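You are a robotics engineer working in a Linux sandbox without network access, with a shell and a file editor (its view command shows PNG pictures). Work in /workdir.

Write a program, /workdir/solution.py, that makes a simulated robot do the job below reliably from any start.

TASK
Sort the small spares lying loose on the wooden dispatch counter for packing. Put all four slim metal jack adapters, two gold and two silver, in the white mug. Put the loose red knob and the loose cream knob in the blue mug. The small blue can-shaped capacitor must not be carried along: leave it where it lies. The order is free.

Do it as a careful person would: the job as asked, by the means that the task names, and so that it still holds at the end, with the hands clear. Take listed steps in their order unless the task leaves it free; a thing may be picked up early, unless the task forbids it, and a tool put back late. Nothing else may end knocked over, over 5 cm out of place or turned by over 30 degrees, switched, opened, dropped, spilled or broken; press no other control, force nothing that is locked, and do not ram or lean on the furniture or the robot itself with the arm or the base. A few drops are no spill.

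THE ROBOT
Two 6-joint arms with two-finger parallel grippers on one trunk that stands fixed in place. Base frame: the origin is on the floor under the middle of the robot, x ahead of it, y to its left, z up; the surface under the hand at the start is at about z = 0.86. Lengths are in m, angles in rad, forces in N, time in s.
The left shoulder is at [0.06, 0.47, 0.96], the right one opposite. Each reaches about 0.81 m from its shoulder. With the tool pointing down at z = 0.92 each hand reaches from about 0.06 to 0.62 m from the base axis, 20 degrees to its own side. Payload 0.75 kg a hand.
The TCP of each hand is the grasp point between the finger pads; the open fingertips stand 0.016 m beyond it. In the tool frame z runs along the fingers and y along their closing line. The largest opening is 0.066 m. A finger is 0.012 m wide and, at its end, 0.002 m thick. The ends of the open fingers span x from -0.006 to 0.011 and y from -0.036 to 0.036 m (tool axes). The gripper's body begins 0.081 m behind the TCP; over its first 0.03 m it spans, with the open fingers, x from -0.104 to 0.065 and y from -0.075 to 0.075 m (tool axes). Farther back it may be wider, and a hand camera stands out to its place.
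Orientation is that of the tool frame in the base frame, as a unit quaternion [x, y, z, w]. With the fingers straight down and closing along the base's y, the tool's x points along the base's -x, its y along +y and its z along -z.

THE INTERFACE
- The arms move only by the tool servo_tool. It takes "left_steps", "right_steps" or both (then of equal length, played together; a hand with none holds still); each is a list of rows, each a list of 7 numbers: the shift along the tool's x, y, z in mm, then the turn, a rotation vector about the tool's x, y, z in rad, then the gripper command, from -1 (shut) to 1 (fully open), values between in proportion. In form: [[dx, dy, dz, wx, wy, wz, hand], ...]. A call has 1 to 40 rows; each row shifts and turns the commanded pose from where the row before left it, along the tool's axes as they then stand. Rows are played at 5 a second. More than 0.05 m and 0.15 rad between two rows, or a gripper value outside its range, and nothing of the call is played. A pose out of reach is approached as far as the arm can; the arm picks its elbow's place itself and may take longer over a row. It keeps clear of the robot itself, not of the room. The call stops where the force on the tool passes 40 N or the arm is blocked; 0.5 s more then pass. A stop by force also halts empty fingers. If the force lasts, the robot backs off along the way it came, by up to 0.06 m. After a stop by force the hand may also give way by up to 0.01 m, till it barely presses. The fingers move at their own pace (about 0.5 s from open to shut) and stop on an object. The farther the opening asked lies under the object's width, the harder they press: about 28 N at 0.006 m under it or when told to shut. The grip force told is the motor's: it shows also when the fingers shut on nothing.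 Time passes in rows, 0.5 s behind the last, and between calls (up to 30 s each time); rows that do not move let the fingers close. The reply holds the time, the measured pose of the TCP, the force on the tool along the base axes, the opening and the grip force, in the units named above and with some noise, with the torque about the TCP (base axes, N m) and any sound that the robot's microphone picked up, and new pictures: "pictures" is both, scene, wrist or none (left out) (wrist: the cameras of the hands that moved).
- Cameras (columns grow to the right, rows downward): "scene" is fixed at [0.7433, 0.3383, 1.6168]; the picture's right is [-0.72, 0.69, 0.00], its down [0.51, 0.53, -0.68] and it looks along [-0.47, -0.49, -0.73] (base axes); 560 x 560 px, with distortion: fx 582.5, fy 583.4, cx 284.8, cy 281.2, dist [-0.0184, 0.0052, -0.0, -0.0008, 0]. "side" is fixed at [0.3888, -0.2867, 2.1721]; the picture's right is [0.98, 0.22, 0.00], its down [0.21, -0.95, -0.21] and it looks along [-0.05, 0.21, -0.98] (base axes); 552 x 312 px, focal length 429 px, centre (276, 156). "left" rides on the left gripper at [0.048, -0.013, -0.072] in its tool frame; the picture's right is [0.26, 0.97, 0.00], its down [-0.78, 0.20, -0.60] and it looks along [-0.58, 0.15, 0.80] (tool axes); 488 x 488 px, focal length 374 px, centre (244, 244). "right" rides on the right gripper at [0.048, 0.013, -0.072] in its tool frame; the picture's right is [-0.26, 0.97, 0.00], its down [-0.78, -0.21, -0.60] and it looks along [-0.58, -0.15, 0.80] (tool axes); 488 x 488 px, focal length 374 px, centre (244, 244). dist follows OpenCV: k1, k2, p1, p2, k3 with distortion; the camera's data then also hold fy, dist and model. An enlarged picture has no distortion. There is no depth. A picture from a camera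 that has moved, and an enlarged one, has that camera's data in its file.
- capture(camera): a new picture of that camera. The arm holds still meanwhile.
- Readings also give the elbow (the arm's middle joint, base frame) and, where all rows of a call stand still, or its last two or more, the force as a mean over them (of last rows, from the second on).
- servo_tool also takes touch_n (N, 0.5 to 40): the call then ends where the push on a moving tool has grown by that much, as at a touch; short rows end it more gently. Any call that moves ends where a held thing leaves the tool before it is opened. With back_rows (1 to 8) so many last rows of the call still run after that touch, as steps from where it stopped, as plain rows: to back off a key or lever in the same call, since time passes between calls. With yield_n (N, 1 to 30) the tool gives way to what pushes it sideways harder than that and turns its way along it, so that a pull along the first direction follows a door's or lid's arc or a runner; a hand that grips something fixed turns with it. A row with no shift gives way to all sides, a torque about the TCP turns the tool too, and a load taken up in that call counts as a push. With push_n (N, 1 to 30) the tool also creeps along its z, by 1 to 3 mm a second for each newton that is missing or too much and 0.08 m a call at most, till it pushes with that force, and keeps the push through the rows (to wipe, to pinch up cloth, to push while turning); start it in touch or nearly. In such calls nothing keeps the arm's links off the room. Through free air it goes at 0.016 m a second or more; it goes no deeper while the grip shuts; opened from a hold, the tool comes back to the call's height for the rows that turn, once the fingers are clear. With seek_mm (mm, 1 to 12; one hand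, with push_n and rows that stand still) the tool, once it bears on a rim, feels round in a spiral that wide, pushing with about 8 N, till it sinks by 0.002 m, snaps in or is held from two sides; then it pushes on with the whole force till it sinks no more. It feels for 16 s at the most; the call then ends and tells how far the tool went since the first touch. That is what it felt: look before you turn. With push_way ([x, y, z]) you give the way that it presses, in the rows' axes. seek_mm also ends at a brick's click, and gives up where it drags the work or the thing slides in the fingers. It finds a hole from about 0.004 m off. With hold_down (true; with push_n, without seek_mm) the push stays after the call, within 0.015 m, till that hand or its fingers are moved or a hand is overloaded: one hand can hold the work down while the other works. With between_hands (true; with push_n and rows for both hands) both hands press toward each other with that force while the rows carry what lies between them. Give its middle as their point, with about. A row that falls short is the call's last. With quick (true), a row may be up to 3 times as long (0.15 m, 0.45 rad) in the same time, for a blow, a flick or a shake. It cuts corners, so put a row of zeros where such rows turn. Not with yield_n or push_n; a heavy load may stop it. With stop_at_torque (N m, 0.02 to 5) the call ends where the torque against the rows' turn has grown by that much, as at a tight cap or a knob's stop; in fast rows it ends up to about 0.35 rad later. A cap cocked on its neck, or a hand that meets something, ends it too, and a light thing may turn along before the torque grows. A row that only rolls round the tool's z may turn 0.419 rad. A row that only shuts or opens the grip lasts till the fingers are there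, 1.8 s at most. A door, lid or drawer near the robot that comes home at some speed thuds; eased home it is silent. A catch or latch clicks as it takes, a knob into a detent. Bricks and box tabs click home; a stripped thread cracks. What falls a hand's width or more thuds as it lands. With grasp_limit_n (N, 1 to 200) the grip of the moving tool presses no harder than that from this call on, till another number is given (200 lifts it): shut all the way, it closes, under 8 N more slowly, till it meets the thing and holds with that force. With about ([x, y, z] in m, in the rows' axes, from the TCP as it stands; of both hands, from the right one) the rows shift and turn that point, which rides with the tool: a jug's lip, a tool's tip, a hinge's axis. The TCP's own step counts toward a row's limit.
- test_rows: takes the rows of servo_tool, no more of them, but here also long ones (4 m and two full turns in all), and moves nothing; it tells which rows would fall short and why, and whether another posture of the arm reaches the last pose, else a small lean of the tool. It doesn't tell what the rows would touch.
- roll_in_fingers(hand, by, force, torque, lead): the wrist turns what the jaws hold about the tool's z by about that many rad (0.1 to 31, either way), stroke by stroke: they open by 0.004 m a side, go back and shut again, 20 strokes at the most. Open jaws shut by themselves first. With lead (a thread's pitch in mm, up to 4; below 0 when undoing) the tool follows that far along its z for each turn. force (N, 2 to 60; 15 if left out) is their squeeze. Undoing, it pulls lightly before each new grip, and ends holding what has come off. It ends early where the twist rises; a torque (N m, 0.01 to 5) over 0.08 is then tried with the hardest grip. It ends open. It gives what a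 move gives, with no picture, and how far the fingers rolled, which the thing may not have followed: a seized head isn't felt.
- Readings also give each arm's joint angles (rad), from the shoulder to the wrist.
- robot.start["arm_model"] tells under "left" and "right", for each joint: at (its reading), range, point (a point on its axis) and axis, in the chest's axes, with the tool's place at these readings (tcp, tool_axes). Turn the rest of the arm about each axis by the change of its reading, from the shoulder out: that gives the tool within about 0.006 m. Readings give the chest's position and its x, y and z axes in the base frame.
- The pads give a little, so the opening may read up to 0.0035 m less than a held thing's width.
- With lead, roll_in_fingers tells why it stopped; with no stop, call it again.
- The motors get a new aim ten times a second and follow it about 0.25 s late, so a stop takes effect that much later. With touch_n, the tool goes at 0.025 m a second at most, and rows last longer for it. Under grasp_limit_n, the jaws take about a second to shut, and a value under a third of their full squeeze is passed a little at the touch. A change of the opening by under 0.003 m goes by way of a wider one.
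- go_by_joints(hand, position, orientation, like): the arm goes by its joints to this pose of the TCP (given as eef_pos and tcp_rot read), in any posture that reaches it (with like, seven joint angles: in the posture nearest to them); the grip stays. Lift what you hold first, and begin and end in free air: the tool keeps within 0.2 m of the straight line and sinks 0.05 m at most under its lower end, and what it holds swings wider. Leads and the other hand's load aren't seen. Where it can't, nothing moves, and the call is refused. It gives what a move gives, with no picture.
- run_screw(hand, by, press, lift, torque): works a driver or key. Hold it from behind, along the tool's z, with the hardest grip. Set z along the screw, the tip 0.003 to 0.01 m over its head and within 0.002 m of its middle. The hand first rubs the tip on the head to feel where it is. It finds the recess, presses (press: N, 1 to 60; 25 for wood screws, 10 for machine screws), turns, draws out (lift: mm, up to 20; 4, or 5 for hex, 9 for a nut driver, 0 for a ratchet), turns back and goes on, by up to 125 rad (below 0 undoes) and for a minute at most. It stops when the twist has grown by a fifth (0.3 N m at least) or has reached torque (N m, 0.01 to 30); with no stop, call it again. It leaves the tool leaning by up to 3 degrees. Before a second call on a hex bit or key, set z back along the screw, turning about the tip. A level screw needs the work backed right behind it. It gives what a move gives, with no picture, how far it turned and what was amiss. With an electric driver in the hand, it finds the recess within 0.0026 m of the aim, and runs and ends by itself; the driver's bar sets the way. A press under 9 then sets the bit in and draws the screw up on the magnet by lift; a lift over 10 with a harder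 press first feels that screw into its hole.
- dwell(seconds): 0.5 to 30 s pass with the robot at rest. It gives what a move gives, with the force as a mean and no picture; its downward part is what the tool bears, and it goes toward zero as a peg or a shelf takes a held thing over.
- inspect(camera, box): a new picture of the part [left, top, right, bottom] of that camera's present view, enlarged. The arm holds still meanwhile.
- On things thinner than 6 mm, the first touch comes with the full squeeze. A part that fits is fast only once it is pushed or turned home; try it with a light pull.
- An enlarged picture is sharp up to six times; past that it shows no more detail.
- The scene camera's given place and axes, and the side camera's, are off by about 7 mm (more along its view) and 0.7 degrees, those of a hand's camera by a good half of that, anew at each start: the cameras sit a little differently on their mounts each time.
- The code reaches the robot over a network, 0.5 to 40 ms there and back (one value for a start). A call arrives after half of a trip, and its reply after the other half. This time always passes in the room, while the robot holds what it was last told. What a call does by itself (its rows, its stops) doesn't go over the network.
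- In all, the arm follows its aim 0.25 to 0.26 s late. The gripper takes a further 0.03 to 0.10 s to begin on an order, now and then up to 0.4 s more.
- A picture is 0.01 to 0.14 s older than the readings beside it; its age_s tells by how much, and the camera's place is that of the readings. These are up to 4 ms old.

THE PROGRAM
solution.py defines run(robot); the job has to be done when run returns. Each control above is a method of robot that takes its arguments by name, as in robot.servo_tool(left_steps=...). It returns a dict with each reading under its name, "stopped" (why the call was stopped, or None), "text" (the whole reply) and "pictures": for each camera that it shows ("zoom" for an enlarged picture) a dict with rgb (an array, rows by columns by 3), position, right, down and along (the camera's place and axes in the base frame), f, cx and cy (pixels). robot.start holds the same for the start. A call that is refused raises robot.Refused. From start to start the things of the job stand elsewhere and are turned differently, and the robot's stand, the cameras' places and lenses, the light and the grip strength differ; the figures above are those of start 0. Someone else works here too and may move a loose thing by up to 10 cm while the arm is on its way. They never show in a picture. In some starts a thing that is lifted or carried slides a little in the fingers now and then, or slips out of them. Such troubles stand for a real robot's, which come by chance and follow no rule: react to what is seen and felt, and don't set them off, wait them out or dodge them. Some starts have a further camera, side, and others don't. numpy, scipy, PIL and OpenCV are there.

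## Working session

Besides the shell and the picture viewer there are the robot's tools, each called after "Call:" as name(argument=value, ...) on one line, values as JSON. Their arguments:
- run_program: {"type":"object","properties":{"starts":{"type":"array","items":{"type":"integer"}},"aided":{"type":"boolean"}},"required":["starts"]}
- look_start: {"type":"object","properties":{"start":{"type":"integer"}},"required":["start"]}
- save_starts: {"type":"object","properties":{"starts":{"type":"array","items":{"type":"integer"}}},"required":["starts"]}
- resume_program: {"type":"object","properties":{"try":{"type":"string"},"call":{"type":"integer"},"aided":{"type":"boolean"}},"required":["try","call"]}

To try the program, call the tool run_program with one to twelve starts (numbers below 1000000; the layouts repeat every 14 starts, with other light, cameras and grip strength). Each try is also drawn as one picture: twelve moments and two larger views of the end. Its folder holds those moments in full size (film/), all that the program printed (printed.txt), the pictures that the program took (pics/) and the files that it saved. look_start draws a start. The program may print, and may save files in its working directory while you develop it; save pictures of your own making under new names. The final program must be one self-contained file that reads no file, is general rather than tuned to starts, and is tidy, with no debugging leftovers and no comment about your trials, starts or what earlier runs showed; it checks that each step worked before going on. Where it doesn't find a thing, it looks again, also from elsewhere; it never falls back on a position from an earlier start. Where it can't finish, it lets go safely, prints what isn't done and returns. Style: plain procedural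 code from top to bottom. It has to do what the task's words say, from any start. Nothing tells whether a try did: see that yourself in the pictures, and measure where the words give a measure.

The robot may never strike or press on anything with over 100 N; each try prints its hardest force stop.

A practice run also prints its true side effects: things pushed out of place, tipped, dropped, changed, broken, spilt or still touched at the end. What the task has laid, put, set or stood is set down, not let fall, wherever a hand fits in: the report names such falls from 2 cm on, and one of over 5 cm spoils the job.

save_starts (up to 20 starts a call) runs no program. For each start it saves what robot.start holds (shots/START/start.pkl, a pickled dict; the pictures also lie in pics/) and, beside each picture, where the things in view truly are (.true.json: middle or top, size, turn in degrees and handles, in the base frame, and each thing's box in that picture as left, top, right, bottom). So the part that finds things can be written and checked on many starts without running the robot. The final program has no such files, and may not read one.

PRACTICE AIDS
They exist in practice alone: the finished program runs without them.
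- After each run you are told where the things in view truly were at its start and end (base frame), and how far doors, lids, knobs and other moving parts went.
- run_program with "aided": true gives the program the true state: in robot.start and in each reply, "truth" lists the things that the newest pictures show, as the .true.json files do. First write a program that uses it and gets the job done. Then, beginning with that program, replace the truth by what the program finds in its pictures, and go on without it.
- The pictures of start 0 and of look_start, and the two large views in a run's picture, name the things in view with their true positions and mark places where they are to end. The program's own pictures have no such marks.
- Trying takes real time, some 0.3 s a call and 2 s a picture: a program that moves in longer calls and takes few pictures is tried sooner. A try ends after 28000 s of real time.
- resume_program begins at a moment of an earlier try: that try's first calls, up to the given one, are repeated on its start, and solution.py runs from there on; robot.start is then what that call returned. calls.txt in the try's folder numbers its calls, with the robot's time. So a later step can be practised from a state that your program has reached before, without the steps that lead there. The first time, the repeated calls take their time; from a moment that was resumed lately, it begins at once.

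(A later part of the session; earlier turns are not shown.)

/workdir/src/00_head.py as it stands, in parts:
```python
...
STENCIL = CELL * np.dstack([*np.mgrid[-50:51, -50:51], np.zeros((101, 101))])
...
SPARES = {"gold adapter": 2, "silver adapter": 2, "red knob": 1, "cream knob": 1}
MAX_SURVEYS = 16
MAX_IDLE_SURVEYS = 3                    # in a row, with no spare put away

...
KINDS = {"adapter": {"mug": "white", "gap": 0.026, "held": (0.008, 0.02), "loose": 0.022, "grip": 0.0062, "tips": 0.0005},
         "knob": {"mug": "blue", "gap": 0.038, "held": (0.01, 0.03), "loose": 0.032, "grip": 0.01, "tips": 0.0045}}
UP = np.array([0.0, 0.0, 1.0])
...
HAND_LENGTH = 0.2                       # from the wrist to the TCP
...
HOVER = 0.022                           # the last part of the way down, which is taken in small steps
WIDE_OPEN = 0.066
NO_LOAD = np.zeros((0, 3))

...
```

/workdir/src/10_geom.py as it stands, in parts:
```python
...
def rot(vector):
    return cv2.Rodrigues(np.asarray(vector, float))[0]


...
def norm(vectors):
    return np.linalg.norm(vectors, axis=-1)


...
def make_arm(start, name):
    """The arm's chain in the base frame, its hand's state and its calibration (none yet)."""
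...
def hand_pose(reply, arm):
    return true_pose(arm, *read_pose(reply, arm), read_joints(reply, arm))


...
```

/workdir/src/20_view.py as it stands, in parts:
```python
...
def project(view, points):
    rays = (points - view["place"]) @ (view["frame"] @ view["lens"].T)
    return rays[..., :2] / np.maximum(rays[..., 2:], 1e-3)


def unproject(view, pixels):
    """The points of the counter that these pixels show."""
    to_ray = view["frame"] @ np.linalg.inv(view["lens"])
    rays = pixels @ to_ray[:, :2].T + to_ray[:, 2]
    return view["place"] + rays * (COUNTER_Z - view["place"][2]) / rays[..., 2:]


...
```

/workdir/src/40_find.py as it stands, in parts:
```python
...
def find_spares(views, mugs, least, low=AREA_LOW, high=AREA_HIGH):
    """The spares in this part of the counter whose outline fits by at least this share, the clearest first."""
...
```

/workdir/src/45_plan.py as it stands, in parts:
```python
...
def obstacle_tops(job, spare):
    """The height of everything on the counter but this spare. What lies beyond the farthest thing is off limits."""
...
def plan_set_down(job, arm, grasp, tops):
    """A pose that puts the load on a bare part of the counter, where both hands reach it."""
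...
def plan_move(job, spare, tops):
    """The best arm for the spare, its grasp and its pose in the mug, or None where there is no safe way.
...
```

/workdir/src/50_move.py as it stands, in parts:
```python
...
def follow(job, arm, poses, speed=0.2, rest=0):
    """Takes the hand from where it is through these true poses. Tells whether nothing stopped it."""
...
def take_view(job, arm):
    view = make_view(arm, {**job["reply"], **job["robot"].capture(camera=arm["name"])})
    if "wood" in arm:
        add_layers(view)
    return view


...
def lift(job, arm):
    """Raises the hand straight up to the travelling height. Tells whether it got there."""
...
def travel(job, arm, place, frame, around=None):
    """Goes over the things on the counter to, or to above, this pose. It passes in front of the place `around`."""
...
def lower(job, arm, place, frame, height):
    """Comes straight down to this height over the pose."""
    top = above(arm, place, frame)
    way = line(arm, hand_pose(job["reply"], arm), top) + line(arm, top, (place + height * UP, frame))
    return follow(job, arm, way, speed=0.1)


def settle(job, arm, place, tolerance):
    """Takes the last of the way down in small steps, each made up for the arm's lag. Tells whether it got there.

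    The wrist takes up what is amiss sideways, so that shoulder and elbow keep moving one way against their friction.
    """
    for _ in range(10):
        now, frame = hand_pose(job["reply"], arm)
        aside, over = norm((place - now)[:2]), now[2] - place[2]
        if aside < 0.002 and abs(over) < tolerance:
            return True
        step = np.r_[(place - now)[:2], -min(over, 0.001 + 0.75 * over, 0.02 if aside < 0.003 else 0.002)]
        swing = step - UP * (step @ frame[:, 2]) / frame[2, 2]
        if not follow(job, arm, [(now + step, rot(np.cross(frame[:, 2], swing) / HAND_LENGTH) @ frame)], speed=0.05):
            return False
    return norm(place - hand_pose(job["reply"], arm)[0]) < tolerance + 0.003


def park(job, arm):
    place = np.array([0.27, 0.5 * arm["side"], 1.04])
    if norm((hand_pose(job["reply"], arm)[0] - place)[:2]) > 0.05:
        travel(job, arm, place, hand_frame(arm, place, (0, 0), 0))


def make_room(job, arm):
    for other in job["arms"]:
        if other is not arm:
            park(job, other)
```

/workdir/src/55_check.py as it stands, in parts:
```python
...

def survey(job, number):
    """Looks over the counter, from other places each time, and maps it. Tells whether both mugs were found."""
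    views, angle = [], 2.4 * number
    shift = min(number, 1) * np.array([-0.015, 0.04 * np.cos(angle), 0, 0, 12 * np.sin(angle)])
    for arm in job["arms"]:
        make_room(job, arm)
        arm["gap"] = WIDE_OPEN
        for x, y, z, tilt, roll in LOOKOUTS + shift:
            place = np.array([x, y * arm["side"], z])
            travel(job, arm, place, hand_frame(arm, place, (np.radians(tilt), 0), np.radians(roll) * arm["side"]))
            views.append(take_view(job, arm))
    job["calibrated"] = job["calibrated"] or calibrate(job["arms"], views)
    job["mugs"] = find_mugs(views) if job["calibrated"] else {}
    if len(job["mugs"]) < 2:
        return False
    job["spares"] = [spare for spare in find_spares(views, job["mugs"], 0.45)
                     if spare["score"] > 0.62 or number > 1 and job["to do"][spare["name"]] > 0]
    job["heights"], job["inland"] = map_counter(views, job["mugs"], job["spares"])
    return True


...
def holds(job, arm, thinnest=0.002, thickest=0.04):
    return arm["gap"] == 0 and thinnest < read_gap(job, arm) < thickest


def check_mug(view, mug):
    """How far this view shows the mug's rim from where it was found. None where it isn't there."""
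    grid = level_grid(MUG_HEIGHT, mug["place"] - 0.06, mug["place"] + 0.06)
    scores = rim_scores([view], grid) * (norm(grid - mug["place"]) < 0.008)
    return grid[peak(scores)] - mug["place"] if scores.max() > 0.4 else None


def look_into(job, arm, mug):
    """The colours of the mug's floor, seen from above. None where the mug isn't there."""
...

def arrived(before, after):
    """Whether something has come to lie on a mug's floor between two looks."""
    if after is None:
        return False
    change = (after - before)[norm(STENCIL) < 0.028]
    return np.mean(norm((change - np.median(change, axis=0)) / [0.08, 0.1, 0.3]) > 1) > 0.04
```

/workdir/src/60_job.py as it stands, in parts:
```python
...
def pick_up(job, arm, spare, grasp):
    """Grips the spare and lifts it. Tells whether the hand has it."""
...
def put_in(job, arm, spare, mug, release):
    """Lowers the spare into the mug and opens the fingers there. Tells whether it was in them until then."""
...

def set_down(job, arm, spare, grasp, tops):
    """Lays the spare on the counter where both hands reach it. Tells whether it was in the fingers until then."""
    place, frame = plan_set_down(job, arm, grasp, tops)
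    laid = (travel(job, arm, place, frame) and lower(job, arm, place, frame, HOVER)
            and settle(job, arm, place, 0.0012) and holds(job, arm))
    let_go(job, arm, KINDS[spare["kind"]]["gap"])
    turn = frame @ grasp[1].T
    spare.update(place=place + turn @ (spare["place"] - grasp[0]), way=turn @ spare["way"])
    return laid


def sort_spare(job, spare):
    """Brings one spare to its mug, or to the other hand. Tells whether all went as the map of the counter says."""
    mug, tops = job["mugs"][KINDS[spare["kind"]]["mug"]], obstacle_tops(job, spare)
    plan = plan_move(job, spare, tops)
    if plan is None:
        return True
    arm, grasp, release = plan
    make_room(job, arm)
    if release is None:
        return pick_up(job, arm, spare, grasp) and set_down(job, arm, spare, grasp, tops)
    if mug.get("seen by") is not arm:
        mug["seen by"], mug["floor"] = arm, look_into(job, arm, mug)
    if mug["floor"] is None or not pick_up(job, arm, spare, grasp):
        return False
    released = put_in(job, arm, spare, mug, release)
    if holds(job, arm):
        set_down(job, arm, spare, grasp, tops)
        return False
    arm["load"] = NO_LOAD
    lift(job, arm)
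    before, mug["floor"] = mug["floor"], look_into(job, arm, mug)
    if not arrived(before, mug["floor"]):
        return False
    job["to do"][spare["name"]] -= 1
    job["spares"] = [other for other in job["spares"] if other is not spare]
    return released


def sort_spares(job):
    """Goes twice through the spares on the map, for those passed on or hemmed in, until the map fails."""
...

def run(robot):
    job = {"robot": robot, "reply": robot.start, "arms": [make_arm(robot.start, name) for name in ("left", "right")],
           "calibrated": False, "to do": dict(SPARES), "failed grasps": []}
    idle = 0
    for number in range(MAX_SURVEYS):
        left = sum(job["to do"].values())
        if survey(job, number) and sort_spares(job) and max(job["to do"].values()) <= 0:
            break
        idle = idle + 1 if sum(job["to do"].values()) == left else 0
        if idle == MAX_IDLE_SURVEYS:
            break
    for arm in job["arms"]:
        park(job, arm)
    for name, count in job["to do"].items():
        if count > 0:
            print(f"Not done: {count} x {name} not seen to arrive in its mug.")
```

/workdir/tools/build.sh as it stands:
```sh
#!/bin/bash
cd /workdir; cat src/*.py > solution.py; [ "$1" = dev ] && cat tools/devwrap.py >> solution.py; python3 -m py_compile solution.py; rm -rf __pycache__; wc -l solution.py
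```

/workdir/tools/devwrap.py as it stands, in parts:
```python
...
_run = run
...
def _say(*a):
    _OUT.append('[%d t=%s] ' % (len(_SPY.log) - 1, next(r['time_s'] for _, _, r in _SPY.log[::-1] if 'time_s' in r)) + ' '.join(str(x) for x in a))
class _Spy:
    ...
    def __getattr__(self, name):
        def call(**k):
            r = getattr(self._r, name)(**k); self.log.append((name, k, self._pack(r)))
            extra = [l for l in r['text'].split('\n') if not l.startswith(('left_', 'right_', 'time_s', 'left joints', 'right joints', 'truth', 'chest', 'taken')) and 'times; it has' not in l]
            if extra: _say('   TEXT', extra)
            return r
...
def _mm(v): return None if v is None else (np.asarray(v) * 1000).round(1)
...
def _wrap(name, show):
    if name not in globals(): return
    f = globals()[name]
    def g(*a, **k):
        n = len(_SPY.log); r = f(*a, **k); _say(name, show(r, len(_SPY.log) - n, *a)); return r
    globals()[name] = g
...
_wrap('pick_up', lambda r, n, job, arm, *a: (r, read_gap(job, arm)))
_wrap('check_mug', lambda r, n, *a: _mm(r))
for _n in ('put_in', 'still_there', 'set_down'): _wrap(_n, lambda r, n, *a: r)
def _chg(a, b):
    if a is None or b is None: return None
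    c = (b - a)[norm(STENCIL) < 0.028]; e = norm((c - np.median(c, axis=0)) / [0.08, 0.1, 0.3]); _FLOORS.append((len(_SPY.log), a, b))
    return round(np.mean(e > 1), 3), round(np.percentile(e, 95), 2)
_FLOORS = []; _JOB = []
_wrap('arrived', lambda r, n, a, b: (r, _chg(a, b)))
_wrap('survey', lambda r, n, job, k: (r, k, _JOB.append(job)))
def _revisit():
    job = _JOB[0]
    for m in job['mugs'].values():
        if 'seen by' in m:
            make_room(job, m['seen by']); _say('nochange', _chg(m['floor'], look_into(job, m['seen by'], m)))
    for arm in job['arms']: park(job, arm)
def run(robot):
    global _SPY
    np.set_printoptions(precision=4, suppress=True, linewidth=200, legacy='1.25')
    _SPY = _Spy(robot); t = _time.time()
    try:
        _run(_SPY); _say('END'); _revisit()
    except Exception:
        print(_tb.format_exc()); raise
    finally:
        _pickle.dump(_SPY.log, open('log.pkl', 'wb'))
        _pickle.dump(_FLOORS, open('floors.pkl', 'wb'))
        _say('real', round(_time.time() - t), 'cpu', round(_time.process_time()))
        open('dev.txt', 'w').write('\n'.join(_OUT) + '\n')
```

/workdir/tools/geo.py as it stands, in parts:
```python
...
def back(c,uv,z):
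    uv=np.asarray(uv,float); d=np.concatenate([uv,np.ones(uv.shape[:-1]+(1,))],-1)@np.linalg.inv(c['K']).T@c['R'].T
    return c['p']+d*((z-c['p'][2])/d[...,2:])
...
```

View /workdir/view/a.png

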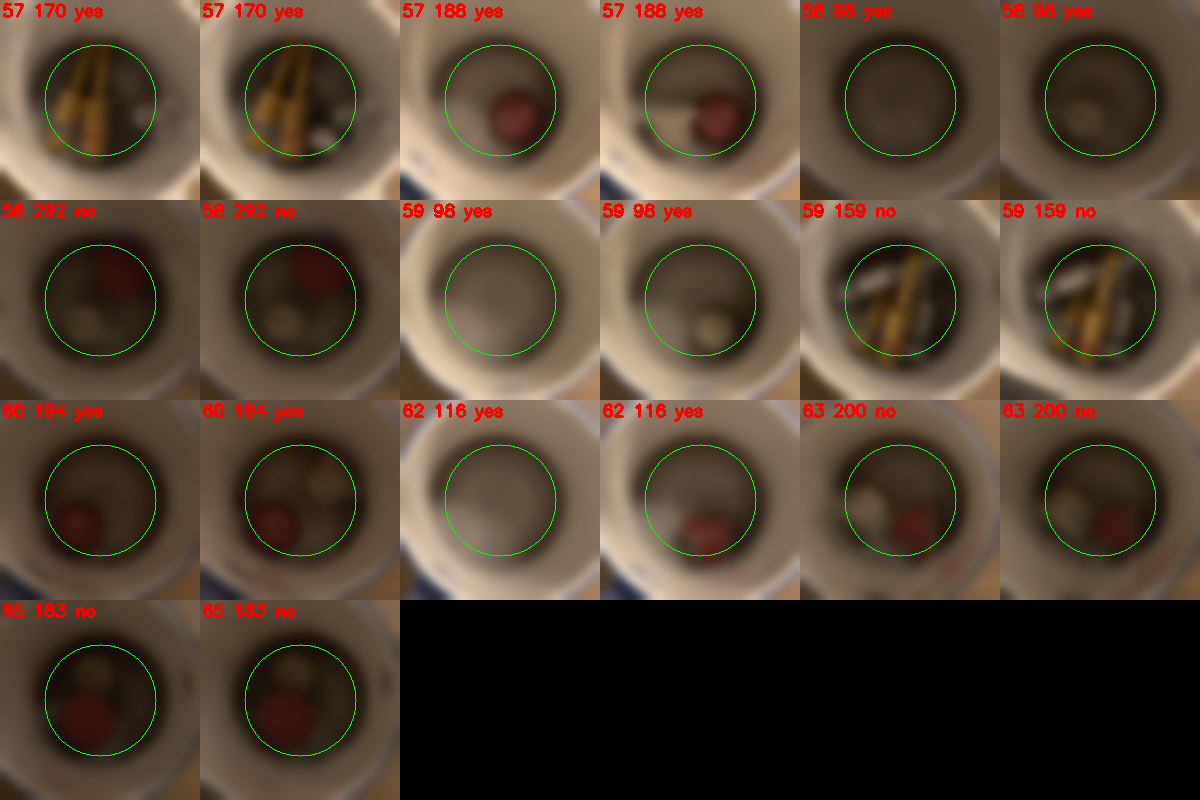

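```bash
cd /workdir; rm -rf src_v2; cp -r src src_v2; python3 - <<'E'
import re
def sub(f,a,b):
    s=open(f).read(); assert s.count(a)==1,(f,a); open(f,'w').write(s.replace(a,b))
sub('src/00_head.py','''WIDE_OPEN = 0.066
''','''FRICTION = 7.0                          # the joints' friction reads as this upward force on a freely sinking hand
WIDE_OPEN = 0.066
''')
s=open('src/50_move.py').read()
a=s.index('def settle'); b=s.index('def park')
s=s[:a]+'''def settle(job, arm, place, tolerance):
    """Takes the last of the way down in small steps, to the place or to a touch. Tells whether it got there.

    The wrist takes up what is amiss sideways, so that shoulder and elbow keep moving one way against their friction.
    """
    now, frame = hand_pose(job["reply"], arm)
    friction = FRICTION
    for _ in range(10):
        aside, over = norm((place - now)[:2]), now[2] - place[2]
        if aside < 0.002 and abs(over) < tolerance:
            break
        step = np.r_[(place - now)[:2], -min(over, 0.001 + 0.75 * over, 0.02 if aside < 0.003 else 0.002)]
        swing = step - UP * (step @ frame[:, 2]) / frame[2, 2]
        aim = now + step, rot(np.cross(frame[:, 2], swing) / HAND_LENGTH) @ frame
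        if not follow(job, arm, [aim], speed=0.05):
            return False
        now, frame = hand_pose(job["reply"], arm)
        force = job["reply"][arm["name"] + "_force"][2]
        if now[2] - aim[0][2] < 0.2 * abs(step[2]):
            friction = max(friction, force)
        elif force > friction + (2.5 if now[2] - place[2] < 0.004 else 8):
            break
    return norm(place - now) < tolerance + 0.003


'''+s[b:]
open('src/50_move.py','w').write(s)

s=open('src/55_check.py').read()
a=s.index('def arrived')
s=s[:a]+'''def changed_share(before, after):
    """The share of a mug's floor that differs between two looks."""
    change = (after - before)[norm(STENCIL) < 0.028]
    return np.mean(norm((change - np.median(change, axis=0)) / [0.08, 0.1, 0.3]) > 1)


'''
open('src/55_check.py','w').write(s)
sub('src/55_check.py','''spare["score"] > 0.62 or number > 1 and job["to do"][spare["name"]] > 0]''','''spare["score"] > 0.62 or job["idle"] and job["to do"][spare["name"]]]''')

s=open('src/60_job.py').read()
a=s.index('def set_down')
s=s[:a]+'''def set_down(job, arm, spare, grasp, tops):
    """Lays the spare where both hands reach it, or else back. Tells whether it was in the fingers until then."""
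    for place, frame in (plan_set_down(job, arm, grasp, tops), grasp):
        down = (holds(job, arm) and travel(job, arm, place, frame) and lower(job, arm, place, frame, HOVER)
                and settle(job, arm, place, 0.0012) and holds(job, arm))
        if down:
            turn = frame @ grasp[1].T
            spare.update(place=place + turn @ (spare["place"] - grasp[0]), way=turn @ spare["way"])
            break
    let_go(job, arm, KINDS[spare["kind"]]["gap"])
    return down


def sort_spare(job, spare):
    """Brings one spare to its mug, or to the other hand. Tells whether all went as the map of the counter says."""
    mug, tops = job["mugs"][KINDS[spare["kind"]]["mug"]], obstacle_tops(job, spare)
    plan = plan_move(job, spare, tops)
    if plan is None:
        return True
    arm, grasp, release = plan
    make_room(job, arm)
    if release is None:
        return pick_up(job, arm, spare, grasp) and set_down(job, arm, spare, grasp, tops)
    if mug.get("seen by") is not arm:
        mug["seen by"], mug["floor"] = arm, look_into(job, arm, mug)
    if mug["floor"] is None or not pick_up(job, arm, spare, grasp):
        return False
    released = put_in(job, arm, spare, mug, release)
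    if holds(job, arm):
        set_down(job, arm, spare, grasp, tops)
        return False
    arm["load"] = NO_LOAD
    lift(job, arm)
    before, mug["floor"] = mug["floor"], look_into(job, arm, mug)
    if mug["floor"] is None or changed_share(before, mug["floor"]) < (0.04 if released else 0.2):
        return False
    job["to do"][spare["name"]] = max(job["to do"][spare["name"]] - 1, 0)
    job["spares"] = [other for other in job["spares"] if other is not spare]
    job["idle"] = 0
    return released


def sort_spares(job):
    """Goes twice through the spares on the map, for those passed on or hemmed in, until the map fails."""
    for _ in range(2):
        for spare in job["spares"]:
            if not sort_spare(job, spare):
                return


def run(robot):
    """Surveys the counter and sorts what lies there, until all spares are in their mugs and a survey shows no more."""
    job = {"robot": robot, "reply": robot.start, "arms": [make_arm(robot.start, name) for name in ("left", "right")],
           "calibrated": False, "to do": dict(SPARES), "spares": [], "failed grasps": [], "idle": 0}
    for number in range(MAX_SURVEYS):
        mapped = survey(job, number)
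        if not job["spares"] and not any(job["to do"].values()):
            break
        job["idle"] += 1
        if mapped:
            sort_spares(job)
        if job["idle"] == MAX_IDLE_SURVEYS:
            break
    for arm in job["arms"]:
        park(job, arm)
    for name, count in job["to do"].items():
        count = max(count, sum(spare["name"] == name for spare in job["spares"]))
        if count:
            print(f"Not done: {count} x {name} not seen to arrive in its mug.")
'''
open('src/60_job.py','w').write(s)
sub('src/00_head.py','MAX_IDLE_SURVEYS = 3 ','MAX_IDLE_SURVEYS = 5 ')
sub('src/00_head.py','MAX_SURVEYS = 16','MAX_SURVEYS = 20')
# dev wrap
sub('tools/devwrap.py',"'chest', 'taken'))","'chest', 'taken', 'stops so far'))")
sub('tools/devwrap.py',"_wrap('arrived', lambda r, n, a, b: (r, _chg(a, b)))","_wrap('changed_share', lambda r, n, a, b: _chg(a, b))")
sub('tools/devwrap.py',"_run(_SPY); _say('END'); _revisit()","_run(_SPY); _say('END')")
sub('tools/devwrap.py',"def run(robot):",'''_rim = rim_scores; _RIM = []
def rim_scores(views, grid):
    r = _rim(views, grid); _RIM.append(float(r.max())); return r
_wrap('check_mug', lambda r, n, *a: (_mm(r), round(_RIM[-1], 2)))
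_name = spare_name
def spare_name(kind, red, yellow, bright):
    r = _name(kind, red, yellow, bright); _say('  name', r, kind, 'blue %.2f' % np.mean(red + yellow < -1.0), np.median([red, yellow, bright], axis=1).round(2)); return r
_match = match_grain; _LINKS = []
def match_grain(a, b):
    r = _match(a, b)
    if r: _LINKS.append(r)
    return r
_wrap('calibrate', lambda r, n, *a: 'links %d marks %d miss %.2f' % (len(_LINKS), sum(len(l[1]) for l in _LINKS), np.median(abs(np.concatenate([project(s, unproject(f, h)) - t for f, h, s, t in _LINKS]))) if _LINKS else -1))
_let_go = let_go
def let_go(job, arm, gap):
    place = hand_pose(job['reply'], arm)[0]
    for m in job['mugs'].values():
        if norm((m['place'] - place)[:2]) < 0.04:
            _say('inside'); check_mug(take_view(job, arm), m)
    _let_go(job, arm, gap)
def run(robot):''')
sub('tools/devwrap.py',"_wrap('check_mug', lambda r, n, *a: _mm(r))\n","")
E
tools/build.sh dev; nproc; df -h /workdir | tail -1
```

```text
957 solution.py
2
/dev/vda        252G  3.1G   79G   4% /
```

```bash
cd /workdir; python3 - <<'E'
def sub(f,a,b):
    s=open(f).read(); assert s.count(a)==1,(f,a); open(f,'w').write(s.replace(a,b))
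sub('src/55_check.py','''    job["spares"] = [spare for spare in find_spares(views, job["mugs"], 0.45)
                     if spare["score"] > 0.62 or job["idle"] and job["to do"][spare["name"]]]
''','''    job["spares"] = []
    for spare in find_spares(views, job["mugs"], 0.45):
        missing = job["to do"][spare["name"]] > on_map(job, spare["name"])
        if spare["score"] > 0.62 or missing and job["idle"]:
            job["spares"].append(spare)
''')
sub('src/55_check.py','''def survey(''','''def on_map(job, name):
    return sum(spare["name"] == name for spare in job["spares"])


def survey(''')
sub('src/60_job.py','sum(spare["name"] == name for spare in job["spares"])','on_map(job, name)')
E
tools/build.sh dev
```

```text
964 solution.py
```

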